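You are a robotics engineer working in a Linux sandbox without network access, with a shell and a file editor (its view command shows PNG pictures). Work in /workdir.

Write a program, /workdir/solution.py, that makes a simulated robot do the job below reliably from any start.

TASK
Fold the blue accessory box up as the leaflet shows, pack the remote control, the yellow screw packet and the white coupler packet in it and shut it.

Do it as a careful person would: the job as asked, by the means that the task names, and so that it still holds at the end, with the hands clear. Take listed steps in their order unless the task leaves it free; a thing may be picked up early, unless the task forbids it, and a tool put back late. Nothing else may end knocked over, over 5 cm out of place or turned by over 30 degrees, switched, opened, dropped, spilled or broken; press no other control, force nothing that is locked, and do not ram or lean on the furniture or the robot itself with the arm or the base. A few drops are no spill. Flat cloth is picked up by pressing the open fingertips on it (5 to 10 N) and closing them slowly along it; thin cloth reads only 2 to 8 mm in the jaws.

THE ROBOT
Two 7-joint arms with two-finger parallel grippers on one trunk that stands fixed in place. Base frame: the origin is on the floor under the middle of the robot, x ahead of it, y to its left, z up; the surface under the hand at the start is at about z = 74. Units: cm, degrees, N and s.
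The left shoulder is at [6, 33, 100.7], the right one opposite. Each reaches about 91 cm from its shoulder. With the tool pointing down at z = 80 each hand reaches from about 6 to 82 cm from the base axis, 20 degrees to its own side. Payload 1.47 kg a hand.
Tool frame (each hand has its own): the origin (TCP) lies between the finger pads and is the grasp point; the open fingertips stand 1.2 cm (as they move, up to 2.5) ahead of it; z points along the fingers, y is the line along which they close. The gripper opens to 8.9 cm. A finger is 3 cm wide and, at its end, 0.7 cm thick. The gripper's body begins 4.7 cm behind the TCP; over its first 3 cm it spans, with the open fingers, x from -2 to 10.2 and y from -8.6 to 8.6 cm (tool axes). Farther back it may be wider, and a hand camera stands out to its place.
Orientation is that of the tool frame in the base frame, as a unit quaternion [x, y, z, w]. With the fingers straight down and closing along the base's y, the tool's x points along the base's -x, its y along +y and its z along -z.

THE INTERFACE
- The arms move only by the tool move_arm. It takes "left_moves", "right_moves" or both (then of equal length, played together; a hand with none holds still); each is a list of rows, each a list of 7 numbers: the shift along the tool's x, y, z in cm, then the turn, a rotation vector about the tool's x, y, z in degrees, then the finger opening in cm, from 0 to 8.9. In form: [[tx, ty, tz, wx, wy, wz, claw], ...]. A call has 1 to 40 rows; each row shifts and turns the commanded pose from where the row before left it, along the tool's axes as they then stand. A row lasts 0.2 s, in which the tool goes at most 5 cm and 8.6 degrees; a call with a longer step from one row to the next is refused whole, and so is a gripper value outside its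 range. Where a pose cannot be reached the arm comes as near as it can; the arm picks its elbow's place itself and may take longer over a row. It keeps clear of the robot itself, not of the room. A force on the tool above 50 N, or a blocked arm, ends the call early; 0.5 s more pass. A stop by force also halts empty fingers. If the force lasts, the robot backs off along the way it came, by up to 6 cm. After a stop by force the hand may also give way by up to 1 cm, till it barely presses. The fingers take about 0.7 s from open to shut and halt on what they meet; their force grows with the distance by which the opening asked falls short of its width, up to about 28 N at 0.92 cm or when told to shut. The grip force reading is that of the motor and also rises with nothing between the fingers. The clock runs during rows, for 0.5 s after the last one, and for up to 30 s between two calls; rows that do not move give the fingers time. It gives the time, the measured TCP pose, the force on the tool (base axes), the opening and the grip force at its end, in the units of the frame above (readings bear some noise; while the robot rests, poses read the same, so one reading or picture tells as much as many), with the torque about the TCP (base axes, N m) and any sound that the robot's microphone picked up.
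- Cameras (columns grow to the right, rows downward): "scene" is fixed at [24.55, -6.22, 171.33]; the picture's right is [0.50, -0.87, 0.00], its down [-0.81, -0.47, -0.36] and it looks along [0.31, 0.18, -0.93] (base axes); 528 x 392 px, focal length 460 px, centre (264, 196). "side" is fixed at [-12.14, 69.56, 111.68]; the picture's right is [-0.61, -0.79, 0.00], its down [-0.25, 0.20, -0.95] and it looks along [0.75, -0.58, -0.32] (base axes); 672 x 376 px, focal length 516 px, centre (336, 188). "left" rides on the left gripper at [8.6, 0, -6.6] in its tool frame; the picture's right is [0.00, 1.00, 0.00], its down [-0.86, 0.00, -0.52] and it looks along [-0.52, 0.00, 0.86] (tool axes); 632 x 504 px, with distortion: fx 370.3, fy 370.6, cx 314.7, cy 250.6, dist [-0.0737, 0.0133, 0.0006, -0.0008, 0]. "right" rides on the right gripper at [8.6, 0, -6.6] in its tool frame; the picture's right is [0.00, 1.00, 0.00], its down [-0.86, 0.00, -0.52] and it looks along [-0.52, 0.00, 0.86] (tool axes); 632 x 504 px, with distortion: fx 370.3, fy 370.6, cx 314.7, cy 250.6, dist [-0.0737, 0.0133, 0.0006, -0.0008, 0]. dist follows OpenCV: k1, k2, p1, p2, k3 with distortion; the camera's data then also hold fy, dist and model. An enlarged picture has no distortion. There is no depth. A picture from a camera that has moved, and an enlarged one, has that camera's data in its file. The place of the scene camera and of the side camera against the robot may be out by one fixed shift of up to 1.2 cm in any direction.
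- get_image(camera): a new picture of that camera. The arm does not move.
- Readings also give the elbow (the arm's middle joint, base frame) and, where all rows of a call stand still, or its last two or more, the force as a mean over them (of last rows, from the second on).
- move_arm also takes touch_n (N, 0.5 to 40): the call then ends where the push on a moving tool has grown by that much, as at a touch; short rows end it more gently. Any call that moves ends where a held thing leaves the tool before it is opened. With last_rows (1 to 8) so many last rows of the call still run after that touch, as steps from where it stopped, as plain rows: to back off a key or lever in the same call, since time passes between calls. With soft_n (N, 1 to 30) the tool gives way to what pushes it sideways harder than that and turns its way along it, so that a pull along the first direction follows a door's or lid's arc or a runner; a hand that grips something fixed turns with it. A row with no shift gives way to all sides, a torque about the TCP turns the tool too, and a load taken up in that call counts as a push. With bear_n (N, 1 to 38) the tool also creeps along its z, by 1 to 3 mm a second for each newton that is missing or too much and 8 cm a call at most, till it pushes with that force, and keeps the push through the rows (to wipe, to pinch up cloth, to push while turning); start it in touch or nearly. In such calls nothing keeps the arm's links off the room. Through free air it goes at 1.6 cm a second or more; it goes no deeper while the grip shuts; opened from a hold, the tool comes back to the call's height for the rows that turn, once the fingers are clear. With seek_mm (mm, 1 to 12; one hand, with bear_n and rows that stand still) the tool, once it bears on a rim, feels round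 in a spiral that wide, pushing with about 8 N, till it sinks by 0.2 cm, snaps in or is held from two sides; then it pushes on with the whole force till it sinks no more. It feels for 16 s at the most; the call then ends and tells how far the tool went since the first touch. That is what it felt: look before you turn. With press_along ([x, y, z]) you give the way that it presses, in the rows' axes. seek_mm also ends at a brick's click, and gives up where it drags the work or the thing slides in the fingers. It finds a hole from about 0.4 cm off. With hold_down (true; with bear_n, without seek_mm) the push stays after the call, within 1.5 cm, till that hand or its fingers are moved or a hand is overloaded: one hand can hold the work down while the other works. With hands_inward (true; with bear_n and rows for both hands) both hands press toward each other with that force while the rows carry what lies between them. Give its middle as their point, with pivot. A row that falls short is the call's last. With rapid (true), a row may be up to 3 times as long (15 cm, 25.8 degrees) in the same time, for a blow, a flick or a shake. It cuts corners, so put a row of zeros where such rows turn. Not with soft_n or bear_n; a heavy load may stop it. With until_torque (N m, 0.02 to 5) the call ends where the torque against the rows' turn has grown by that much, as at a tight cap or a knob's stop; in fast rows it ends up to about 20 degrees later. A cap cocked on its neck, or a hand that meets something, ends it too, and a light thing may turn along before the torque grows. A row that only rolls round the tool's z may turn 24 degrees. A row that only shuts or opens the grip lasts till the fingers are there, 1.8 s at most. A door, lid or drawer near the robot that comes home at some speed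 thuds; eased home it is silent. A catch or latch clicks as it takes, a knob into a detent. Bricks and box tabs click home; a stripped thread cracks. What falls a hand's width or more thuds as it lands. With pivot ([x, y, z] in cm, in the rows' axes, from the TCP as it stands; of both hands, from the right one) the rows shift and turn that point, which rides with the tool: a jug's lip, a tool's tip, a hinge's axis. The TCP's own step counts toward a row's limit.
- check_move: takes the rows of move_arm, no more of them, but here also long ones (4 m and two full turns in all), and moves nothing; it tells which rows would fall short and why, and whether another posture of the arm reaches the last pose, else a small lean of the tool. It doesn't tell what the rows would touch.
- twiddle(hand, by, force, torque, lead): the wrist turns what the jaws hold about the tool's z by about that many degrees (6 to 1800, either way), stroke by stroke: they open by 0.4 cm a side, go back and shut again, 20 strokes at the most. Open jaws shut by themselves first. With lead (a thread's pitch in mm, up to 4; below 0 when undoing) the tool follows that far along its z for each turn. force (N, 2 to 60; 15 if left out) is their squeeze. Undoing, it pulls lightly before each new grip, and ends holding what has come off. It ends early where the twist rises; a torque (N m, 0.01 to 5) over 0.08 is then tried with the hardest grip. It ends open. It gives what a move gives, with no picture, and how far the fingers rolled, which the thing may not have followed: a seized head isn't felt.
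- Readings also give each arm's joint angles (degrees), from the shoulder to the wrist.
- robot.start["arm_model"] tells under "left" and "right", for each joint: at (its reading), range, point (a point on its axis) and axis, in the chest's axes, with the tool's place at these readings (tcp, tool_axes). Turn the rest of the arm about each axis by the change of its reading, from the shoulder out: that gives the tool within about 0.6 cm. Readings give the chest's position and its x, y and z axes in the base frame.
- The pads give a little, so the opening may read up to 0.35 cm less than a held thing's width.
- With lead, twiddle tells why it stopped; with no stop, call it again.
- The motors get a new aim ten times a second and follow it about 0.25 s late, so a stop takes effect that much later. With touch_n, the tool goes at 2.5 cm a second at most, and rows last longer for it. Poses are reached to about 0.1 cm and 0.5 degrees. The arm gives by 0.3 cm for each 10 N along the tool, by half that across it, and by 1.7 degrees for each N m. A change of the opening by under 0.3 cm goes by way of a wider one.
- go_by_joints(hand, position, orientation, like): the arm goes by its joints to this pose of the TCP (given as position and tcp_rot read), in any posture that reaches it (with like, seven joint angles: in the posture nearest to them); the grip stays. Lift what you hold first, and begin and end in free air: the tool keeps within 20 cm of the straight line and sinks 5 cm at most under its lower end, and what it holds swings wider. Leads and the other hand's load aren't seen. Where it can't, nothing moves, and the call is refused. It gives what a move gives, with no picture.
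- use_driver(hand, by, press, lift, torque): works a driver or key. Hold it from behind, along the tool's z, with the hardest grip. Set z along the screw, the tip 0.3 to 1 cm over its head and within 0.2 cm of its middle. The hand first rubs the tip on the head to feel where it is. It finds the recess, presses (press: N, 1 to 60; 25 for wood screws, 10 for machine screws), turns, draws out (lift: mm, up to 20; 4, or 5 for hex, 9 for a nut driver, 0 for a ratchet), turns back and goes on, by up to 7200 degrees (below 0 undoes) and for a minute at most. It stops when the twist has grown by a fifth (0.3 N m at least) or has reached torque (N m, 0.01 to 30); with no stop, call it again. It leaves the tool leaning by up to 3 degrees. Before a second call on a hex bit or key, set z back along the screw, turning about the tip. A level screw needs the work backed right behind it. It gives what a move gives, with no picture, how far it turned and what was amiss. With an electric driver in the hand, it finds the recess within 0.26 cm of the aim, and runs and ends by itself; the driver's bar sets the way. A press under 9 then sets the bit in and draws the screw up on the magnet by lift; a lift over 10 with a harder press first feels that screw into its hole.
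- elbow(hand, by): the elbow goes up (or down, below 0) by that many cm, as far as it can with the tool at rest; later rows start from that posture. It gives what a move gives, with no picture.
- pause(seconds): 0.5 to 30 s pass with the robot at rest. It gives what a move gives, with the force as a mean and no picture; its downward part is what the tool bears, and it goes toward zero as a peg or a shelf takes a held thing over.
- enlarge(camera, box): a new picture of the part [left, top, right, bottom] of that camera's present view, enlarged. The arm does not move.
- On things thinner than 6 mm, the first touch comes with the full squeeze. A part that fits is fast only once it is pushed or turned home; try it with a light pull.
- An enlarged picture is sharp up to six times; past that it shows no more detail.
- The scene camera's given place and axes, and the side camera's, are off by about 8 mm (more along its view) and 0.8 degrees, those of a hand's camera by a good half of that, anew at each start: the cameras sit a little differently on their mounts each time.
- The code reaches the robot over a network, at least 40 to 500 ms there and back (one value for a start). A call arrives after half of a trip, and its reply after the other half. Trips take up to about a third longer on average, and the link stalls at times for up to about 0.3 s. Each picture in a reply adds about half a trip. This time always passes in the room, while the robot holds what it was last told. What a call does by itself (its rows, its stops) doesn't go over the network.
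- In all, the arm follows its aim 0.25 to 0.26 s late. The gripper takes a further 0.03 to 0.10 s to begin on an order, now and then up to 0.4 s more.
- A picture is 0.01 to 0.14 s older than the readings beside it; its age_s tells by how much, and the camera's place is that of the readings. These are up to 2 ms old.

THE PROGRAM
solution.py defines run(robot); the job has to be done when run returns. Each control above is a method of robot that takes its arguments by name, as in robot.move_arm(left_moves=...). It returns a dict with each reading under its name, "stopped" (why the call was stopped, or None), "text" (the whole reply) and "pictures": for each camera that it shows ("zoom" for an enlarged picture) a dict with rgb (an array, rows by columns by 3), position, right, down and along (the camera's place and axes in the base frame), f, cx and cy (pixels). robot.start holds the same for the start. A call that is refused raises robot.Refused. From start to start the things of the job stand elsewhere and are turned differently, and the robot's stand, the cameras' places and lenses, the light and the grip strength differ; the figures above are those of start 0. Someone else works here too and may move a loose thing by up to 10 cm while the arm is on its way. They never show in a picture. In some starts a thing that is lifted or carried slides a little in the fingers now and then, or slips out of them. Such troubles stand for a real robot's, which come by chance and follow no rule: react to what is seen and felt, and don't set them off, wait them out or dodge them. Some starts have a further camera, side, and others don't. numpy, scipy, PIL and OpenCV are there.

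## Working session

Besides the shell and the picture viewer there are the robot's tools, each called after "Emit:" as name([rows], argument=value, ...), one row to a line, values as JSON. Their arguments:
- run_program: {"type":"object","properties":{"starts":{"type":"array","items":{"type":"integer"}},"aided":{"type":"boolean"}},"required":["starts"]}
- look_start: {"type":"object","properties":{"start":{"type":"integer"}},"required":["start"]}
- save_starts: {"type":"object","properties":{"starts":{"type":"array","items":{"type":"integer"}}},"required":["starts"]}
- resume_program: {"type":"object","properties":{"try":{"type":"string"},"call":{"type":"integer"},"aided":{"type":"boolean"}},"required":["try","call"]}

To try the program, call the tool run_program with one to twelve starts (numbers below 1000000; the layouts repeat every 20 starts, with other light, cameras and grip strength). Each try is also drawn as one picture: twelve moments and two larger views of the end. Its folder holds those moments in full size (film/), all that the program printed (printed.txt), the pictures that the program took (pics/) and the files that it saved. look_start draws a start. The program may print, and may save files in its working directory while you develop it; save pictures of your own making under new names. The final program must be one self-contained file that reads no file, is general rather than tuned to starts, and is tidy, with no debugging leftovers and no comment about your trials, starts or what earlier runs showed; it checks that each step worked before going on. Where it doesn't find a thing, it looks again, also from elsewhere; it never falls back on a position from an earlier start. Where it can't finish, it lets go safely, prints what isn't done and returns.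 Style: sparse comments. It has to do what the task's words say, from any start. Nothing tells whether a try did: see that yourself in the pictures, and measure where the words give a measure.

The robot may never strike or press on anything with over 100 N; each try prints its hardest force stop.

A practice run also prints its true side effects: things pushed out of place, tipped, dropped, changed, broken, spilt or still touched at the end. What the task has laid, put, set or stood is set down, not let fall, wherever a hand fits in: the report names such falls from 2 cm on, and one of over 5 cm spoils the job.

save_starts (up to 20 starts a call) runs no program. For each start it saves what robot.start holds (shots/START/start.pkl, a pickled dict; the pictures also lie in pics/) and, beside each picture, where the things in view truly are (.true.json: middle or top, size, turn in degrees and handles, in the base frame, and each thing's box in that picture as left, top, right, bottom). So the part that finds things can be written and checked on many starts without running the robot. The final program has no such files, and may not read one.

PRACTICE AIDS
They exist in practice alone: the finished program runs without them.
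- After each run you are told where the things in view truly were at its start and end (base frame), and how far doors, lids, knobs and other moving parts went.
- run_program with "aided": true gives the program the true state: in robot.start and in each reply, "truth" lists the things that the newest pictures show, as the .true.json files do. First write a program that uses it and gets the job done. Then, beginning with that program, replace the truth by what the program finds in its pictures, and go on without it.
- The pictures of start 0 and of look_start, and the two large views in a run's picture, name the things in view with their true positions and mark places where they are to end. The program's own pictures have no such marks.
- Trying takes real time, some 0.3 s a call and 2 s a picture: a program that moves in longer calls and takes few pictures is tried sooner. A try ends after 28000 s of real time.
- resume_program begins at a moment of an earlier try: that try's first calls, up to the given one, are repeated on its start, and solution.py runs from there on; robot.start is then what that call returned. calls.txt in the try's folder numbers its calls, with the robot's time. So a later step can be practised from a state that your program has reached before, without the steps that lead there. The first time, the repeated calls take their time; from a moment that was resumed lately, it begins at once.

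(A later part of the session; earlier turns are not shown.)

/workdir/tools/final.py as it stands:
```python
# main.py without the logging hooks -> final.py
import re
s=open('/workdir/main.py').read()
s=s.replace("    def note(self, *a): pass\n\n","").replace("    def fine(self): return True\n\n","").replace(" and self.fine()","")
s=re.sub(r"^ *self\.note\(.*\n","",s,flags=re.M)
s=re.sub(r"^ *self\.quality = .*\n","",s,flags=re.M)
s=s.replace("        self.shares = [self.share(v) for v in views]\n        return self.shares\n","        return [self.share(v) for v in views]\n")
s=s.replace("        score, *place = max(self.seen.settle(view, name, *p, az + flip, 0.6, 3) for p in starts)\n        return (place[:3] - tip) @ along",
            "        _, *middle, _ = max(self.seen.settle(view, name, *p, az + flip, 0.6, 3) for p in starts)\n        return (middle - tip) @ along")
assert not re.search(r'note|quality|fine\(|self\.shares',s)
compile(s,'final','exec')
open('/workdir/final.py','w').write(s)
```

```bash
cd /workdir && sed -n 1,420p final.py
```

```text
import re
from contextlib import suppress

import cv2
import numpy as np
from scipy.ndimage import gaussian_filter
from scipy.spatial.transform import Rotation as Rot

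X, Y, Z = np.eye(3)
HAND = {1: 'left', -1: 'right'}
TABLE = 74.0
CARD, HALF_U, HALF_V = 0.3, 6.15, 9.83
FRONT_H, BACK_H, LID = 7.25, 7.3, 11.95
FINGER, RIB, STIFF = 0.7, 1.4, 16
HOME = {1: [38, 46, 103], -1: [40, -30, 103]}
SHOULDER = np.array([6, -33])
LENS = np.array([8.6, 0, -6.6])
GOODS = {'yellow screw packet': (7.0, 4.6, 1.4), 'white coupler packet': (8.4, 4.2, 1.5), 'remote control': (11.0, 4.0, 1.2)}
RED_KEY = 4.1 - 1.1j


def sin(a): return np.sin(np.radians(a))
def cos(a): return np.cos(np.radians(a))
def unit(a): return np.asarray(a, float) / np.linalg.norm(a)
def rot(axis, deg): return Rot.from_rotvec(unit(axis) * deg, degrees=True).as_matrix()


def tip_reach(gap):
    a = np.linspace(0, 0.85, 50)
    gaps = 2 * (0.8997 + 3.5465 * np.cos(a) - 4.2039 * np.sin(a))
    return float(np.interp(-gap, -gaps, 1.2 + 3.5465 * np.sin(a) + 4.2039 * (np.cos(a) - 1)))


def tool_axes(az, lean):
    down = np.array([[cos(az), sin(az), 0], [sin(az), -cos(az), 0], [0, 0, -1]])
    return Rot.from_rotvec([-lean[1], lean[0], 0], degrees=True).as_matrix() @ down


def tool_angles(R, mid):
    up = -R[:, 2]
    lean = up[:2] / max(np.hypot(*up[:2]), 1e-9) * np.degrees(np.arctan2(np.hypot(*up[:2]), up[2]))
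    x = Rot.from_rotvec([lean[1], -lean[0], 0], degrees=True).apply(R[:, 0])
    return (np.degrees(np.arctan2(x[1], x[0])) - mid + 180) % 360 + mid - 180, lean


def pose(point, az, lean=(0, 0), gap=0.0, toward=None, by=0.0):
    """Fingertip centre, azimuth of the camera, lean and opening. With toward, the place of the
    fingertips that lies by that much along the closing line goes to the point."""
    p = np.array(point, float)
    if toward is not None:
        y = tool_axes(az, lean)[:, 1]
        p -= y * by * np.sign(y @ toward)
    return np.array([*p, az, *lean, gap], float)


def moved(q, du=0.0, dv=0.0, dz=0.0, z=None, gap=None):
    q = q + [du, dv, dz, 0, 0, 0, 0]
    q[2] = q[2] if z is None else z
    q[6] = q[6] if gap is None else gap
    return q


def drawn_back(q, by, gap=None):
    return moved(q, *(-by * tool_axes(q[3], q[4:6])[:, 2]), gap=gap)


def turned(q, point, axis, deg):
    R = rot(axis, deg)
    az, lean = tool_angles(R @ tool_axes(q[3], q[4:6]), q[3])
    return pose(point + R @ (q[:3] - point), az, lean, q[6])


def mirror(az, side):
    return az if side > 0 else 360 - az


def peek(target, az, lean, distance, gap=8.9):
    """The hand's pose from which its camera sees the target, clear of the fingers."""
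    return pose(target - tool_axes(az, lean) @ (LENS + distance * unit([-0.4, 0, 0.92]) - tip_reach(gap) * Z), az, lean, gap)


def at_side(s, w, z, lean, gap=0.0, out=0.0, forward=12):
    """The pose whose inner fingertip stands by w outside a side wall's crease, at the height z."""
    q = pose([-2.3, s * (HALF_V + w), z + 1.5 * sin(forward)], mirror(360, s), (-forward, 0), gap, -s * Y, gap / 2 + out)
    return turned(q, np.array([0, s * (HALF_V + w), z]), -s * X, lean)


class GiveUp(Exception):
    pass


def blank():
    """Each panel's parent and outline; the outline's closing edge is the crease to the parent."""
    def across(*half):
        return [*half, *[(u, -v) for u, v in half[::-1]]]

    def along(s, *half):
        return [*[(u, s * v) for u, v in half], *[(-u, s * v) for u, v in half[::-1]]]

    ear = [(6.52, 9.5), (6.58, 15.13), (11.65, 15.13), (13, 12.7), (13.24, 9.5)]
    wing = [(13.7, 8.7), (13.8, 9.3), (14.35, 10.97), (15.6, 12.6), (17.1, 13.9), (18.85, 15.03), (22.48, 15.03), (24.75, 8.7)]
    panels = {'floor': (None, across((-6.15, 9.83), (6.15, 9.83))),
              'front': ('floor', across((-6.15, 9.5), (-13.4, 9.5))),
              'back': ('floor', across((6.15, 9.5), (13.45, 9.5))),
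              'lid': ('back', across((13.45, 8.7), (25.4, 8.7))),
              'flap': ('lid', across((25.4, 8.27), (30, 8.22), (31.4, 7.65), (32.03, 6.4)))}
    for s, side in HAND.items():
        panels[side + ' front ear'] = 'front', [(-u, s * v) for u, v in ear]
        panels[side + ' back ear'] = 'back', [(u, s * v) for u, v in ear]
        panels[side + ' wing'] = 'lid', [(u, s * v) for u, v in wing]
        panels[side + ' outer'] = 'floor', along(s, (6.25, 9.83), (6.25, 17.14))
        panels[side + ' rim'] = side + ' outer', along(s, (5.85, 17.14), (5.85, 17.8))
        panels[side + ' inner'] = side + ' rim', along(s, (5.85, 17.8), (5.57, 24.81))
    return panels


class Card:
    """The blank as a tree of convex slabs. Its state is x, y, yaw and a fold angle for each panel."""

    def __init__(self):
        panels = blank()
        self.names = list(panels)
        self.parents = [self.names.index(parent or 'floor') for parent, _ in panels.values()]
        self.outlines = [np.pad(outline, ((0, 0), (0, 1))) for _, outline in panels.values()]
        self.planes, self.painted = np.zeros((len(panels), 10, 4)), np.ones((len(panels), 10), bool)
        self.planes[:] = 0, 0, 1, CARD / 2
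        self.planes[:, 9, 2] = -1
        self.hinges, marks = [], []
        for i, outline in enumerate(self.outlines):
            for k, (a, b) in enumerate(zip(outline, np.roll(outline, -1, 0))):
                out = unit(np.cross(b - a, Z))
                out *= np.sign(out @ (a - outline.mean(0)))
                self.planes[i, k] = *out, out @ a
                beyond = ((a + b) / 2 + 0.05 * out)[:2]
                self.painted[i, k] = any(cv2.pointPolygonTest(np.float32(o[:, :2]), beyond, False) > 0 for o in self.outlines)
                n = max(1, round(np.linalg.norm(b - a) / 0.8))
                marks += [[i, *(a + (b - a) * (j + 0.5) / n + face * Z), *unit(b - a)] for j in range(n) for face in (CARD / 2, -CARD / 2)]
            self.hinges.append(np.cross(Z, out))
        marks = np.array(marks)
        self.owner, self.marks, self.tangents = marks[:, 0].astype(int), marks[:, 1:4], marks[:, 4:]

    def frames(self, state):
        R, t = [rot(Z, state[2])], [np.array([*state[:2], TABLE + CARD / 2])]
        folds = Rot.from_rotvec(self.hinges * state[3:, None], degrees=True).as_matrix()
        for parent, outline, fold in list(zip(self.parents, self.outlines, folds))[1:]:
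            R.append(R[parent] @ fold)
            t.append(t[parent] + (R[parent] - R[-1]) @ outline[0])
        return np.array(R), np.array(t)

    def points(self, state, which=slice(None)):
        R, t = self.frames(state)
        return np.einsum('nij,nj->ni', R[self.owner[which]], self.marks[which]) + t[self.owner[which]]

    def cast(self, R, t, eye, rays):
        """The depth at which each ray first meets the card, and whether the card is blue there."""
        normals = np.einsum('pij,pkj->pki', R, self.planes[..., :3])
        room = self.planes[..., 3] + np.einsum('pki,pi->pk', normals, t - eye)
        slope = (np.float32(rays) @ np.float32(normals.reshape(-1, 3).T)).reshape(len(rays), *room.shape) + np.float32(1e-9)
        depth = np.float32(room) / slope
        enter, leave = np.where(slope < 0, depth, 0), np.where(slope > 0, depth, np.inf).min(2)
        hits = np.where(enter.max(2) < leave, enter.max(2), np.inf)
        n, panel = np.arange(len(rays)), hits.argmin(1)
        return hits[n, panel], self.painted[panel, enter[n, panel].argmax(1)] & np.isfinite(hits[n, panel])

    def match(self, state, view, offset, reach, which=None):
        """Pairs the marks that should lie on a border of the blue with the nearest such border in the picture."""
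        R, t = self.frames(state)
        eye, axes = view.frame(offset)
        points = self.points(state)
        px, depth = view.project(points, offset)
        wanted = (depth > 5) & (px > 3).all(1) & (px < view.size - 4).all(1)
        i = np.flatnonzero(wanted if which is None else wanted & which)
        step = view.project(points[i] + 0.1 * np.einsum('nij,nj->ni', R[self.owner[i]], self.tangents[i]), offset)[0] - px[i]
        normal = step[:, ::-1] * [1, -1] / (np.linalg.norm(step, axis=1, keepdims=True) + 1e-9)
        (d0, blue0), (d1, blue1) = [self.cast(R, t, eye, view.rays(px[i] + k * normal, axes)) for k in (-0.3, 0.3)]
        keep = (blue0 != blue1) & (np.minimum(d0, d1) > depth[i] - 0.5)
        i, normal = i[keep], (normal * np.where(blue0, 1, -1)[:, None])[keep]
        scale = depth[i] / view.f
        offsets = np.maximum(reach / scale, 2)[:, None] * np.linspace(-1, 1, 41)
        blue = view.sample(view.blue, px[i, None] + offsets[..., None] * normal[:, None])
        a, b = blue[:, :-1], blue[:, 1:]
        with np.errstate(all='ignore'):
            crossing = np.where((a > 0) & (b <= 0), offsets[:, :-1] + np.diff(offsets) * a / (a - b), np.inf)
        shift = crossing[np.arange(len(i)), np.abs(crossing).argmin(1)]
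        found = np.isfinite(shift)
        i, normal, scale, shift = i[found], normal[found], scale[found], shift[found]
        tint = view.sample(view.tint, px[i, None] + (shift[:, None] + np.arange(-3, 4))[..., None] * normal[:, None])
        fall = np.nan_to_num(np.diff(tint)).clip(None, -1e-3) ** 2
        shift += fall @ np.arange(-2.5, 3) / fall.sum(1)
        return i, normal * scale[:, None], px[i] + shift[:, None] * normal, np.r_[shift * scale, np.full((~found).sum(), np.inf)]


class View:
    def __init__(self, camera, picture):
        self.camera, self.f, self.centre = camera, picture['f'], np.array([picture['cx'], picture['cy']]) - 0.5
        self.position = np.array(picture['position'], float)
        self.axes = np.column_stack([picture['right'], picture['down'], picture['along']])
        rgb = np.float32(picture['rgb'])
        if 'dist' in picture:
            K = [np.array([[self.f, 0, self.centre[0]], [0, fy, self.centre[1]], [0, 0, 1]]) for fy in (picture['fy'], self.f)]
            rgb = cv2.undistort(rgb, K[0], np.array(picture['dist'], float), None, K[1])
        self.rgb, self.size = cv2.GaussianBlur(rgb, (0, 0), 0.6), np.array(rgb.shape[1::-1])
        r, g, b = np.moveaxis(self.rgb, 2, 0)
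        self.blue = np.minimum(b - r, 2.5 * (b - g)) / (r + g + b + 40) - 0.08
        self.tint = b - r

    def frame(self, offset):
        return self.position + self.axes @ offset[:3], self.axes @ Rot.from_rotvec(offset[3:], degrees=True).as_matrix()

    def project(self, points, offset):
        eye, axes = self.frame(offset)
        p = (points - eye) @ axes
        return self.centre + self.f * p[..., :2] / np.maximum(p[..., 2:], 1e-3), p[..., 2]

    def rays(self, px, axes):
        return np.pad((px - self.centre) / self.f, ((0, 0), (0, 1)), constant_values=1) @ axes.T

    def sample(self, image, px):
        if not px.size:
            return np.zeros(px.shape[:2] + image.shape[2:])
        return cv2.remap(image, np.float32(px), None, cv2.INTER_LINEAR, borderValue=(np.nan,) * 3)


CAMERAS = ['scene', 'left', 'right']
MOUNT_SPREAD = [[1, 1, 1.5, 0.8, 0.8, 0.8]] + 2 * [[0.4, 0.4, 0.4, 0.45, 0.45, 0.45]]


class Tracker:
    """Keeps the card's state and the cameras' mounting errors, fitted to pictures."""

    def __init__(self):
        self.card = Card()
        self.state, self.offsets = np.zeros(3 + len(self.card.names)), np.zeros((3, 6))

    def index(self, panel):
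        return 3 + self.card.names.index(panel)

    def __getitem__(self, panel):
        return self.state[self.index(panel)]

    def __setitem__(self, panel, angle):
        self.state[self.index(panel)] = angle

    def set(self, angles):
        for panel, angle in angles.items():
            self[panel] = angle

    def offset(self, view):
        return self.offsets[CAMERAS.index(view.camera)]

    def share(self, view):
        """The part of the expected borders that the picture shows."""
        return np.mean(np.abs(np.r_[self.card.match(self.state, view, self.offset(view), 0.3)[3], 1]) < 0.2)

    def support(self, views, state, which=None):
        """Counts the expected borders that the pictures show, less something for each that they don't."""
        misses = np.concatenate([self.card.match(state, v, self.offset(v), 0.4, which)[3] for v in views])
        return (np.clip(1 - (misses / 0.3) ** 2, 0, 1) - 0.3).sum()

    def search(self, view):
        """Slides and turns the card's silhouette over a plan view of the blue."""
        grid = np.stack([*np.meshgrid(np.arange(0, 110, 0.5), np.arange(-50, 70, 0.5)), np.full((240, 220), TABLE)], -1)
        blue = np.float32(view.sample(view.blue, view.project(grid, self.offset(view))[0]) > 0)
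        eye, best = view.frame(self.offset(view))[0], (-np.inf,)
        for yaw in range(-60, 61, 3):
            shape = np.zeros((141, 141), np.float32)
            for outline, R, t in zip(self.card.outlines, *self.card.frames(np.r_[self.state[:2], yaw, self.state[3:]])):
                p = outline @ R.T + t - eye
                p = (eye + p * (TABLE - eye[2]) / p[:, 2:])[:, :2] - self.state[:2]
                cv2.fillPoly(shape, [np.int32(np.round(2 * p + 70))], 1)
            score = cv2.filter2D(blue, -1, 2 * shape - cv2.dilate(shape, np.ones((7, 7))), borderType=cv2.BORDER_CONSTANT) / shape.sum()
            best = max(best, (score.max(), *grid.reshape(-1, 3)[score.argmax(), :2], yaw))
        if best[0] > 0.3:
            self.state[:3] = best[1:]
        return best[0] > 0.3

    def sweep(self, views, panel):
        """Takes the angle of a panel that the pictures support best."""
        riders = [self.card.names.index(panel)]
        for i, parent in enumerate(self.card.parents):
            riders += [i] * (parent in riders)
        expected, marks = self[panel], np.isin(self.card.owner, riders)

        def support(angle):
            self[panel] = angle
            return self.support(views, self.state, marks) - 0.1 * min(abs(angle - expected), 30)
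        self[panel] = max([expected, *range(-24 * ('wing' in panel), 125, 1 if panel == 'back' else 3)], key=support)

    def fit(self, views, spread, reach=1.0, calibrate=False):
        """Robust Gauss-Newton fit; spread tells how far each part of the state may be off."""
        n = len(self.state)
        spread = np.r_[spread, np.ravel(MOUNT_SPREAD) * calibrate]
        prior = np.r_[self.state, np.zeros(self.offsets.size)]
        free = np.flatnonzero(spread)
        for reach in np.r_[np.geomspace(reach, 0.25, 6), 0.25]:
            pairs = [(v, *self.card.match(self.state, v, self.offset(v), reach)[:3]) for v in views]

            def misses(x):
                points, offsets = self.card.points(x[:n]), x[n:].reshape(3, 6)
                return np.concatenate([((v.project(points[i], offsets[CAMERAS.index(v.camera)])[0] - px) * normal).sum(1)
                                       for v, i, normal, px in pairs])
            x = np.r_[self.state, self.offsets.ravel()]
            r = misses(x)
            J = np.column_stack([(misses(x + 1e-3 * np.eye(len(x))[k]) - r) / 1e-3 for k in free])
            change = np.zeros(len(free))
            for k in (1, 0.5, 0.3):
                w = 1 / ((r + J @ change) ** 2 + (k * reach) ** 2) / 4
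                H = J.T @ (J * w[:, None]) + np.diag(spread[free] ** -2.0)
                change = np.linalg.solve(H, (prior - x)[free] / spread[free] ** 2 - J.T @ (w * r))
            x[free] += change
            self.state, self.offsets = x[:n], x[n:].reshape(3, 6)
        return [self.share(v) for v in views]

    def candidates(self, view, name, near, radius, z):
        """Places and directions where a plan view roughly looks like one of the goods."""
        length, width, height = GOODS[name]
        steps = np.arange(-radius - 7, radius + 7, 1 / 3)
        plan = steps + 1j * steps[:, None]
        grid = np.stack([plan.real + near[0], plan.imag + near[1], np.full(plan.shape, z + height)], -1)
        rgb = np.log(np.nan_to_num(view.sample(view.rgb, view.project(grid, self.offset(view))[0]), nan=100) + 10)
        grey, red = detail(rgb[..., 1], 0.6, 4.5), detail(rgb[..., 0] - rgb[..., 1], 0.6, 3).clip(0, 0.3)
        patch, scores = (np.arange(-21, 22) + 1j * np.arange(-21, 22)[:, None]) / 3, []
        for az in range(0, 360, 8):
            p = patch * np.exp(-1j * np.radians(az))
            out = np.maximum(abs(p.real) - length / 2, abs(p.imag) - width / 2)
            weight = out < (-0.3 if 'remote' in name else 0.7)
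            weight, key = weight / weight.sum(), abs(p - RED_KEY) < 0.4
            pattern = detail(np.where(out < 0, print_of(name, p), -0.8 * ('packet' in name)), 0.6, 4.5)
            spread = (cv2.filter2D(grey ** 2, -1, weight) + 3e-4) * (pattern ** 2 * weight).sum()
            scores.append(cv2.filter2D(grey, -1, pattern * weight) / np.sqrt(spread))
            if 'remote' in name:
                scores[-1] += cv2.filter2D(red, -1, key / key.sum())
        score = (np.max(scores, 0) - cv2.blur(off_colour(name, rgb), (7, 7)) / 2) * (abs(plan) < radius)
        for _ in range(6):
            best = np.unravel_index(score.argmax(), score.shape)
            if score[best] > 0.3:
                yield *grid[best][:2], z, 8 * np.argmax(scores, 0)[best]
            score[abs(plan - plan[best]) < 1] = 0

    def settle(self, view, name, x, y, z, az, shift, turn):
        """Moves the print and outline of one of the goods to where they match best."""
        length, width, height = GOODS[name]
        k = np.linspace(-1, 1, 7)
        tries = np.stack(np.meshgrid(x + shift * k, y + shift * k, z, az + turn * k[::2]), -1).reshape(-1, 4)

        def sampled(p):
            p = p * np.exp(1j * np.radians(tries[:, 3:]))
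            p = np.stack([p.real + tries[:, :1], p.imag + tries[:, 1:2], 0 * p.real + tries[:, 2:3] + height], -1)
            return np.log(view.sample(view.rgb, view.project(p, self.offset(view))[0]) + 10)

        border = np.array([[[t * length + 0.5j * s * width, 1j * s], [0.5 * s * length + 1j * t * width, s]]
                           for t in np.linspace(-0.42, 0.42, 10) for s in (1, -1)]).reshape(-1, 2)
        blur = max(0.1, shift / 5)
        score = np.nan_to_num(np.linalg.norm(sampled(border @ [1, blur]) - sampled(border @ [1, -blur]), axis=2)).clip(0, 0.5).mean(1)
        face = length * np.linspace(-0.48, 0.48, 42) + 1j * width * np.linspace(-0.48, 0.48, 21)[:, None]
        rgb = sampled(face.ravel()).reshape(-1, *face.shape, 3)
        shown = np.isfinite(rgb[..., 1])
        rgb[~shown] = np.nanmean(np.r_[rgb.ravel(), 4])
        score -= off_colour(name, np.median(rgb, (1, 2)))
        cells = np.array([0, 21 / width, 42 / length])
        for size in (0.1, 0.2):
            a, b = [detail(c, size * cells, 5 * size * cells) * shown for c in (rgb[..., 1], print_of(name, face)[None])]
            score += (a * b).sum((1, 2)) / np.sqrt((a ** 2 + 3e-4).sum((1, 2)) * (b ** 2 + 3e-4).sum((1, 2)) / shown.mean((1, 2)).clip(0.1))
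        return score.max(), *tries[score.argmax()]

    def find(self, view, name, near, radius, floors):
        """Middle of the underside and direction of one of the goods, lying level on one of the floors."""
        best = (1.6,)
        for z in floors:
            fits = [self.settle(view, name, *place, 0.6, 6) for place in self.candidates(view, name, near, radius, z)]
            if fits:
                best = max(best, self.settle(view, name, *max(fits)[1:], 0.2, 1.5))
        return np.array(best[1:]) if best[1:] else None


def detail(image, fine, coarse):
    return gaussian_filter(image, fine) - gaussian_filter(image, coarse)


def off_colour(name, log_rgb):
    yellow = np.clip((log_rgb[..., 1] - log_rgb[..., 2] - 0.3) / 0.4, 0, 1)
    return abs(yellow - ('yellow' in name))


def print_of(name, p):
    """The brightness of the top of one of the goods at places given as complex numbers."""
    length, width, _ = GOODS[name]
    a, b = abs(p.real), p.imag
    if 'remote' in name:
        keys = (np.hypot((p.real + 0.25) % 1.1 - 0.55, (b + 0.55) % 1.1 - 0.55) < 0.28) & (abs(p.real + 2.45) < 2.2) & (abs(b) < 1.6)
        return (keys | (abs(abs(p - 1.5) - 0.85) < 0.35)) + 0.5 * ((abs(p.real - 4.1) < 0.25) & (abs(b - 0.6) < 0.9)) - 0.35 * ((a > 5.15) | (abs(b) > 1.7))
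    band = abs(b - width / 2 + 0.78)
    words = (a < 1.7) & (abs(b + 0.88) < 0.27) | (a < 1.25) & (abs(b + 0.03) < 0.27)
    return 0.8 * ((a < 1.4) & (band < 0.3)) - ((a < length / 2 - 0.2) & (band < 0.6)) - 0.4 * words


def in_rows(paths, step, turn):
    """Cuts the hands' paths into an equal number of short steps."""
    track = {s: [] for s in paths}
    for i in range(1, max(map(len, paths.values()))):
        legs = {s: (path[min(i - 1, len(path) - 1)], path[min(i, len(path) - 1)]) for s, path in paths.items()}
        n = 1
        for a, b in legs.values():
            way, angle = np.linalg.norm((b - a)[:3]), abs(b[3] - a[3]) + np.linalg.norm((b - a)[4:6])
            n = max(n, way / step, angle / turn, (way + abs(tip_reach(b[6]) - tip_reach(a[6]))) / 4.4)
        n = int(np.ceil(n - 1e-6))
        for s, (a, b) in legs.items():
            for k in range(1, n + 1):
                q = a + (b - a) * k / n
                # The gripper takes smaller changes by way of a wider opening.
                if abs(b[6] - a[6]) < 0.31 * n:
                    q[6] = a[6] + np.clip(b[6] - a[6], -0.31 * k, 0.31 * k)
                track[s].append(q)
    return track


class Arms:
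    """Moves the fingertips through poses given in the box's frame: u to the lid, v to the left, z up from the table."""

    def __init__(self, robot):
```

```bash
cd /workdir && sed -n 420,830p final.py
```

```text
    def __init__(self, robot):
        self.robot, self.last, self.clicks = robot, robot.start, 0
        self.origin, self.axes = TABLE * Z, np.eye(3)
        self.p, self.R, self.gap, self.adrift = {}, {}, {}, {}
        for s in HAND:
            self.sync(s)
            gap = self.opening(s)
            self.gap[s] = min(gap, 8.9) if gap > 0.1 else 0.0

    def local(self, point):
        return self.axes.T @ (point - self.origin)

    def sync(self, s):
        self.p[s] = np.array(self.last[HAND[s] + '_position'], float)
        self.R[s] = Rot.from_quat(self.last[HAND[s] + '_tcp_rot']).as_matrix()
        self.adrift[s] = False

    def opening(self, s):
        return self.last[HAND[s] + '_finger_gap']

    def force(self, s):
        return self.axes.T @ self.last.get(HAND[s] + '_mean force', self.last[HAND[s] + '_ft_force'])

    def at(self, s, measured=False):
        p, R, gap = self.p[s], self.R[s], self.gap[s]
        if measured:
            p, gap = self.last[HAND[s] + '_position'], self.opening(s)
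            R = Rot.from_quat(self.last[HAND[s] + '_tcp_rot']).as_matrix()
        az, lean = tool_angles(self.axes.T @ R, 180 + 140 * s)
        return pose(self.local(p + R[:, 2] * tip_reach(gap)), az, lean, gap)

    def row(self, s, q):
        R = self.axes @ tool_axes(q[3], q[4:6])
        p = self.origin + self.axes @ q[:3] - R[:, 2] * tip_reach(q[6])
        row = [*(self.R[s].T @ (p - self.p[s])), *Rot.from_matrix(self.R[s].T @ R).as_rotvec(degrees=True), np.clip(q[6], 0, 8.9)]
        self.p[s], self.R[s], self.gap[s] = p, R, row[6]
        return [round(float(x), 5) for x in row]

    def go(self, paths, step=3.5, turn=8.0, rest=0, holding=False, **options):
        track = in_rows({s: np.vstack([self.at(s), *np.atleast_2d(path)]) for s, path in paths.items()}, step, turn)
        track = {s: rows + rows[-1:] * rest for s, rows in track.items()}
        for first in range(0, max(map(len, track.values())), 40):
            moves = {HAND[s] + '_moves': [self.row(s, q) for q in rows[first:first + 40]] for s, rows in track.items()}
            self.last = self.robot.move_arm(**moves, **options)
            self.clicks += str(self.last.get('heard')).count('click')
            stop = self.last['stopped'] or ''
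            failed = stop or 'out of reach' in self.last['text']
            if failed or 'bear_n' in options:
                for s in track:
                    self.sync(s)
                    self.adrift[s] = True
            # Card that springs off a finger counts as a lost thing, too.
            if 'left the tool' in stop and not holding:
                first += int((re.findall(r'row (\d+)', stop) or [40])[0])
                return self.go({s: rows[first:] or rows[-1:] for s, rows in track.items()}, step, turn, **options)
            if failed:
                return False
        return True

    def free(self, paths, **options):
        """A move that ends in free air, where the commanded pose can be read off again."""
        done = self.go(paths, rest=1, **options)
        for s in paths:
            if self.adrift[s]:
                self.sync(s)
        return done

    def bear(self, s, force, along, path=None, rows=6, **options):
        along = self.R[s].T @ self.axes @ unit(along)
        return self.go({s: self.at(s) if path is None else path}, rest=rows, bear_n=force,
                       press_along=[float(x) for x in along], **options)

    def reach_height(self, s, z, limit=40):
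        """Brings a loaded hand, which gives under its load, to a measured height."""
        for _ in range(5):
            short, force = z - self.at(s, True)[2], self.force(s)[2]
            if abs(short) < 0.06 or (short < 0 and force > limit):
                break
            self.go({s: moved(self.at(s), dz=np.clip(short, -0.3, 0.4) + (short > 0) * max(0, force - 10) / 45)}, step=0.25, rest=2)
        self.sync(s)

    def home(self, s):
        self.last = self.robot.go_by_joints(
            hand=HAND[s], position=HOME[s], like=[0, -27, 0, 132, 0, 75, 0],
            orientation=[float(x) for x in Rot.from_matrix(tool_axes(0, (0, 0))).as_quat()])
        self.sync(s)

    def park(self, s):
        q = self.at(s)
        q = moved(q, z=max(q[2], 13))
        aside = moved(q, dv=s * max(0, 24 - s * q[1]))
        self.free({s: [q, aside, pose(self.local(HOME[s] - 1.5 * Z), mirror(360, s), gap=q[6])]}, step=4.5)
        self.home(s)

    def lift_off(self, s, z=12):
        goal = moved(self.at(s), z=z)
        self.free({s: goal}) or self.free({s: goal})

    def let_go(self, s, gap=5):
        q = moved(self.at(s), gap=gap)
        self.free({s: [q, moved(q, z=10)]}, step=1.2)

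    def hold_down(self, s, u, v, az, gap, lean=(0, 0), force=26, brace=(0, 0)):
        q = pose([u, v, 0.8 + 1.3 * sin(np.hypot(*lean))], az, lean, gap)
        if not self.free({s: [moved(q, z=max(10, self.at(s)[2])), moved(q, z=3.5), q]}):
            return False
        self.bear(s, force, -Z, rows=7, hold_down=True)
        slack = np.clip((self.force(s)[:2] + brace) / STIFF, -1.2, 1.2)
        self.bear(s, force, -Z, moved(self.at(s), *slack), rows=2, step=0.25, hold_down=True)
        return self.force(s)[2] > force / 2


class Job(Arms):
    def __init__(self, robot):
        super().__init__(robot)
        self.seen, self.goods, self.locked = Tracker(), {}, []
        self.scene = View('scene', robot.start['pictures']['scene'])

    def view(self, camera):
        return View(camera, self.robot.get_image(camera=camera)['pictures'][camera])

    def close_up(self, points):
        px = self.scene.project(points, self.seen.offset(self.scene))[0]
        box = np.clip([px.min(0) - 14, px.max(0) + 14], [[0, 0], [40, 40]], [self.scene.size - 40, self.scene.size])
        return View('scene', self.robot.enlarge(camera='scene', box=[int(x) for x in box.ravel()])['pictures']['zoom'])

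    def adopt(self):
        self.origin, self.axes = np.array([*self.seen.state[:2], TABLE]), rot(Z, self.seen.state[2])

    def look(self, *hands, check=(), guesses=({},), views=()):
        """Fits the box to new pictures. The panels to check may stand at any angle; of the guesses, the best is taken."""
        seen, before = self.seen, self.seen.state.copy()
        views = [*views, self.close_up(seen.card.points(before)), *[self.view(HAND[s]) for s in hands]]
        spread = np.r_[1.5, 1.5, 3, np.where(before[3:], 8, 2)]
        spread[[seen.index(panel) for panel in self.locked]] = 0
        fits = []
        for afresh in (False, True):
            for guess in guesses:
                seen.state = before.copy()
                seen.set(guess)
                if not afresh or seen.search(views[-1]):
                    fits.append((max(seen.fit(views, spread, 2 if afresh or guess else 1.5)), seen.state))
            if afresh or max(share for share, _ in fits) > 0.45:
                break
            views.append(self.view('scene'))
        seen.state = max((state for _, state in fits), key=lambda state: seen.support(views, state))
        for panel in check:
            seen.sweep(views, panel)
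        if check:
            seen.fit(views, spread, 0.6)
        self.adopt()
        return np.linalg.norm(seen.state[:2] - before[:2])

    def survey(self):
        """Finds the flat blank and calibrates the cameras on it."""
        for s in (1, -1, 1):
            with suppress(self.robot.Refused):
                self.home(s)
        spread = np.r_[3, 3, 5, np.zeros(len(self.seen.card.names))]
        for attempt in range(3):
            self.seen.state[:2] = 42, 16
            scene = self.view('scene')
            if not self.seen.search(scene):
                self.free({s: moved(self.at(s), du=-5, dv=6 * s) for s in HAND})
                continue
            self.seen.fit([scene], spread, 2.5)
            self.adopt()
            views = [self.close_up(self.seen.card.points(self.seen.state))]
            for s, target in ((1, (6, 7, 0)), (-1, (-2, -11, 0))):
                for az in (450, 270):
                    self.free({s: peek(np.array(target), mirror(az, s), (0, 0), 32)}, step=4.5)
                    views.append(self.view(HAND[s]))
                self.park(s)
            shares = self.seen.fit(views, spread, 3, calibrate=True)
            self.adopt()
            if np.median(shares) > 0.6 and min(shares) > 0.25:
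                return
        raise GiveUp('the flat box was not found')

    def spot_goods(self, names):
        view = self.close_up(np.array([[x, y, TABLE] for x in (35, 88) for y in (-34, 22)]))
        for name in names:
            self.goods.pop(name, None)
            place = self.seen.find(view, name, (62, -6), 36, [TABLE + 1])
            if place is not None:
                self.goods[name] = place

    def pry(self, s, edge, inward, radius, az, lean, force, top):
        """Bends a flat panel up by the friction of the shut fingers on its edge, and lets it spring back."""
        def corner(a, deep, z=0.0):
            p = np.array([*edge, z]) + radius * inward + (radius - deep) * (sin(a) * Z - cos(a) * inward)
            return pose(p + 1.1 * sin(np.hypot(*lean)) * Z, az, lean, 0, inward, FINGER)

        start = corner(0, -0.7, 0.45)
        self.free({s: [moved(start, z=max(8, self.at(s)[2])), moved(start, z=3), start]})
        self.bear(s, 4, -Z, rows=8)
        z, deep = self.at(s)[2] + 0.03 - corner(0, 0)[2], 0.4
        # The blank may lie so near the table's edge that the fingers find nothing under them.
        if z < -0.2:
            z = 0.0
            self.go({s: [corner(0, -0.8, 0.3), corner(0, -0.1, 0.3), corner(0, 0, z)]}, step=0.3)
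        for _ in range(5):
            self.go({s: corner(0, deep, z)}, step=0.3, rest=2)
            push = -self.force(s) @ inward - 0.4 * self.force(s)[2]
            stuck_on_table = (corner(0, 0) - self.at(s, True))[:3] @ inward > 0.4
            if stuck_on_table:
                z += 0.08
            elif push > 2.5:
                break
            else:
                deep += 0.3
        deep += (force - push) / STIFF
        path, a = [corner(0, deep, z + 0.1)], 0
        while a < top:
            a += np.degrees(np.interp(radius * sin(a), [0, 1, 2], [0.25, 0.4, 0.6]) / radius)
            path.append(corner(a, deep, z + 0.1))
        self.go({s: path})
        self.free({s: [corner(0.8 * top, deep), corner(0.6 * top, -0.3), corner(0.4 * top, -1.5)]}, step=1)

    def front_wall(self):
        v, side = -7, -15
        hinge = np.array([-HALF_U, v, 0.15])

        def under(a, out=0.0):
            q = pose(hinge + rot(Y, a) @ [-FRONT_H - out, 0, -0.15], 90, (-10, side), 0, X, RIB)
            return drawn_back(q, np.interp(a, [20, 60], [-1.5, -2]))

        def push(a, r=5.5):
            return pose(hinge + rot(Y, a) @ [-r, 0, -0.15], 90, (-12, side), 0, X, FINGER)

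        for force in (12, 13, 15, 17):
            self.free({-1: pose([-15, v, 12], 90, (0, side)), 1: pose([3.5, v + 4, 14], 360, gap=8)}, step=4.5)
            self.look()
            if self.hold_down(1, 4.0, v + 4, 360, 8, brace=(-6, 0)) and self.look(-1) < 1:
                if self.seen['front'] < 14:
                    self.pry(-1, (-HALF_U - FRONT_H, v), X, FRONT_H, 90, (0, side), force, 50)
                    self.seen['front'] = 21
                    self.look(-1, check=['front'])
                if self.seen['front'] > 14:
                    a = min(self.seen['front'], 45)
                    path = [under(a, 1), under(a)] + [under(b, -0.3) for b in np.linspace(a, 62, 4)[1:]]
                    self.go({-1: path}, step=0.7)
                    self.go({-1: [push(a) for a in (80, 92, 105, 118)]}, step=1, rest=2)
                    self.free({-1: [push(a) for a in (105, 90, 70, 55)] + [moved(push(55), du=-1, dv=-4, z=14)]})
                    self.seen['front'] = 65
            self.lift_off(1)
            self.look(-1, check=['front'])
            if self.seen['front'] > 50:
                return
            self.lift_off(-1)
        raise GiveUp('the front wall did not come up')

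    def pinches(self, s):
        return 0.08 < self.opening(s) < 0.6

    def pinch_front(self, s):
        """Takes hold of the front wall and stands it upright, unless the hand has it already."""
        for _ in range(5):
            if self.pinches(s):
                return
            if self.seen['lid'] > 25:
                break
            if self.at(s)[2] < 9:
                self.let_go(s)
                self.park(s)
                self.look(check=['front'])
            q = pose([-HALF_U, s * 3, 3.4], 180 + 270 * s)
            wide = moved(q, du=-np.interp(self.seen['front'], [65, 90], [1.8, 1]), gap=7.5)
            self.free({s: [moved(wide, z=max(12, self.at(s)[2])), moved(wide, z=11)]})
            if self.look(s) < 1 and self.go({s: wide}, touch_n=12):
                self.go({s: [moved(q, du=-0.4, gap=2.5), q]}, step=0.5, rest=3)
                if self.pinches(s):
                    self.seen['front'] = 90
                    return self.land(s)
        raise GiveUp('the front wall could not be gripped')

    def land(self, s):
        """Stands the held box on the table, wherever it now sits in the fingers."""
        q = self.at(s)
        self.go({s: moved(q, z=self.at(s, True)[2] + 0.3)}, rest=2)
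        self.go({s: moved(q, dz=-2)}, step=0.15, touch_n=13)
        self.go({s: moved(q, z=self.at(s, True)[2] - 0.1)}, rest=1)

    def carry(self, s, x, y, yaw):
        q, shift = self.at(s), self.local([x, y, TABLE])
        goal = moved(turned(q, np.zeros(3), Z, yaw - self.seen.state[2]), *shift)
        self.go({s: [moved(q, dz=0.3), moved(goal, dz=0.3), goal]}, step=2, turn=4)
        self.seen.state[:3] = x, y, yaw
        self.adopt()
        self.land(s)

    def bring(self, x, y, yaw):
        for _ in range(3):
            self.pinch_front(1)
            self.carry(1, x, y, yaw)
            if self.pinches(1):
                return
        raise GiveUp('the box could not be moved')

    def tilt_front(self, s, *angles, **options):
        grip = self.at(s)
        z = tool_axes(grip[3], grip[4:6])[:, 2]
        self.go({s: [turned(grip, np.array([-HALF_U, 0, 0.15]), Y, a - 90 - np.degrees(np.arctan2(-z[0], -z[2]))) for a in angles]}, **options)
        self.seen['front'] = angles[-1]

    def back_wall(self):
        """With the back wall held flat, the floor is swung up and over it by the front wall."""
        front, back = np.array([-HALF_U, 0, 0.15]), np.array([HALF_U, 0, 0.15])
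        beside = pose([11, -18, 15], 0, (4, -22))

        def swung(a, tilt=None):
            q = turned(grip, front, Y, np.interp(a, [70, 135], [0, 22]) if tilt is None else tilt)
            return moved(q, *(back + rot(Y, a) @ (front - back) - front))

        for _ in range(3):
            self.pinch_front(1)
            grip, rest = self.at(1), self.seen['back']
            if rest > 10:
                self.go({1: [swung(a) for a in np.linspace(0, rest + 12, 7)]}, step=1.5)
            self.free({-1: beside}, step=4.5)
            if not self.hold_down(-1, 12.4, -6.5, 0, 0, beside[4:6], 20):
                raise GiveUp('the back wall could not be held down')
            self.go({1: [swung(a) for a in (*range(10, 91, 10), 97) if a > rest + 12 or rest <= 10]}, step=1.2)
            # Friction on the table has to hold the crease in place once the other hand has left.
            for _ in range(4):
                self.bear(1, 16, -Z, moved(self.at(1), dv=np.clip(self.force(1)[1] / STIFF, -0.5, 0.5)), hold_down=True)
                if self.force(1)[2] > 13 and abs(self.force(1)[1]) < 2.5:
                    break
            sag = self.at(1) - swung(97)
            q = self.at(-1)
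            self.free({-1: [moved(q, z=4), moved(q, du=3, dv=-10, z=15), moved(beside, 2, -14, 3)]})
            self.bear(1, 13, -Z, swung(102) + sag, rows=0, step=0.6)
            self.bear(1, 9, -Z, [swung(a) + sag for a in (107, 112)], rows=0, step=0.6)
            rise = max(0, sag[2])
            self.go({1: [moved(swung(a), dz=rise) for a in (120, 128, 136)]}, step=0.8, rest=20)
            # On the way back the floor hangs free and is swung ahead, so that it lands on its underside.
            for way in (((124, 15), (112, 6), (100, -6), (88, -16)), ((75, -20), (60, -16), (45, -8), (30, 0), (15, 0), (0, 0))):
                self.free({1: [moved(swung(a, tilt), dz=rise + 1.2 * sin(a)) for a, tilt in way]}, step=2)
            self.land(1)
            self.seen['back'] = 60
            self.look(1, -1, check=['back'])
            if self.seen['back'] > 55:
                self.pinch_front(1)
                self.tilt_front(1, 105, 120, 135, turn=5, rest=15)
                self.tilt_front(1, 120, 105, 90)
                return
        raise GiveUp('the back wall did not come up')

    def workplace(self, start):
        """Where both hands reach round the box, with its right side clear of the goods' board."""
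        y, x = max(14, start[1] - 7), 43
        for name, (gx, gy, _, az) in self.goods.items():
            if gy < y:
                x = min(x, gx - 8.2 * abs(cos(az)) - 3.3 * abs(sin(az)) - 7.3)
        return max(x, start[0] - 8, 40), y, 0

    def walls(self, start):
        self.front_wall()
        self.park(-1)
        near = self.origin - self.axes[:, 0] * np.clip(self.origin[0] - 41, 0, 6.5)
        near -= self.axes[:, 1] * np.clip(np.linalg.norm((near + self.axes @ [12.4, -6.5, 0])[:2] - SHOULDER) - 71, 0, 4)
        if np.linalg.norm(near - self.origin) > 1:
            self.bring(*near[:2], self.seen.state[2])
        self.back_wall()
        self.park(-1)
        self.bring(*self.workplace(start))

    def ear(self, s, wall):
        """Pushes an ear in past square. The back wall is not held, and rises and sinks with the push."""
        back = wall > 0

        def push(a, off=0.0):
            stand = 65 if off and back else np.interp(a, [0, 45, 90, 150], [83, 88, 83, 65]) if back else 90
            up, inward = np.array([wall * cos(stand), 0, sin(stand)]), np.array([-wall * sin(stand), 0, cos(stand)])
            az = mirror(375 if back else 360, s)
            lean = (np.interp(a, [0, 15, 45], [0, -8, -15]), s * 52) if back else (-12 * (a > 40), 25 * s)
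            x, y, _ = tool_axes(az, lean).T
            out = s * Y * sin(a) - inward * cos(a)
            p = [wall * HALF_U, s * 9.5, 0.15] + (np.interp(a, [0, 70], [3.4, 2.2]) + 1.8 * off * back) * up
            p += np.interp(a, [30, 70], [4.4, 4]) * (s * Y * cos(a) + inward * sin(a))
            return pose(p + out * (off + 0.15 + 1.5 * abs(x @ out) + FINGER * abs(y @ out)), az, lean)

        self.free({s: [drawn_back(push(0, 1), 15), push(0, 1)]})
        self.go({s: [push(a) for a in (*range(0, 151, 15), 162)]}, step=1.2, rest=8)
        self.free({s: [push(a) for a in (130, 110, 90, 70)] + [drawn_back(push(70), 12)]}, step=2)
        self.seen[HAND[s] + (' back ear' if back else ' front ear')] = 88

    def nudge_back(self, s):
        """Lifts the back wall by the lid; it stays as far up as its crease lets it."""
        def behind(a, v=11.5):
            p = [HALF_U, s * v, 0.15] + 12.5 * (X * cos(a) + Z * sin(a)) + 1.7 * (X * sin(a) - Z * cos(a))
            return pose(p, mirror(360, s), (8, 50 * s))
        self.free({s: [behind(60, 21), behind(48, 21), behind(48)]})
        self.go({s: [behind(a) for a in (60, 70, 80, 88, 94)]}, step=1.5, rest=6)
        self.free({s: [behind(84), behind(72), behind(62), behind(62, 22)]}, step=1)
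        self.seen['back'] = 72

    def inspect(self, s, *check):
        self.free({s: peek(np.array([-1, 9 * s, 4]), mirror(450, s), (0, 12 * s), 24, 0)}, step=4.5)
        self.look(s, -s, check=check)

    def ears(self, s):
        names = HAND[s] + ' front ear', HAND[s] + ' back ear'
        for _ in range(3):
            self.pinch_front(-s)
            if self.seen[names[0]] < 75:
                self.ear(s, -1)
            if self.seen[names[1]] < 75:
                self.nudge_back(s)
                self.ear(s, 1)
            self.land(-s)
```

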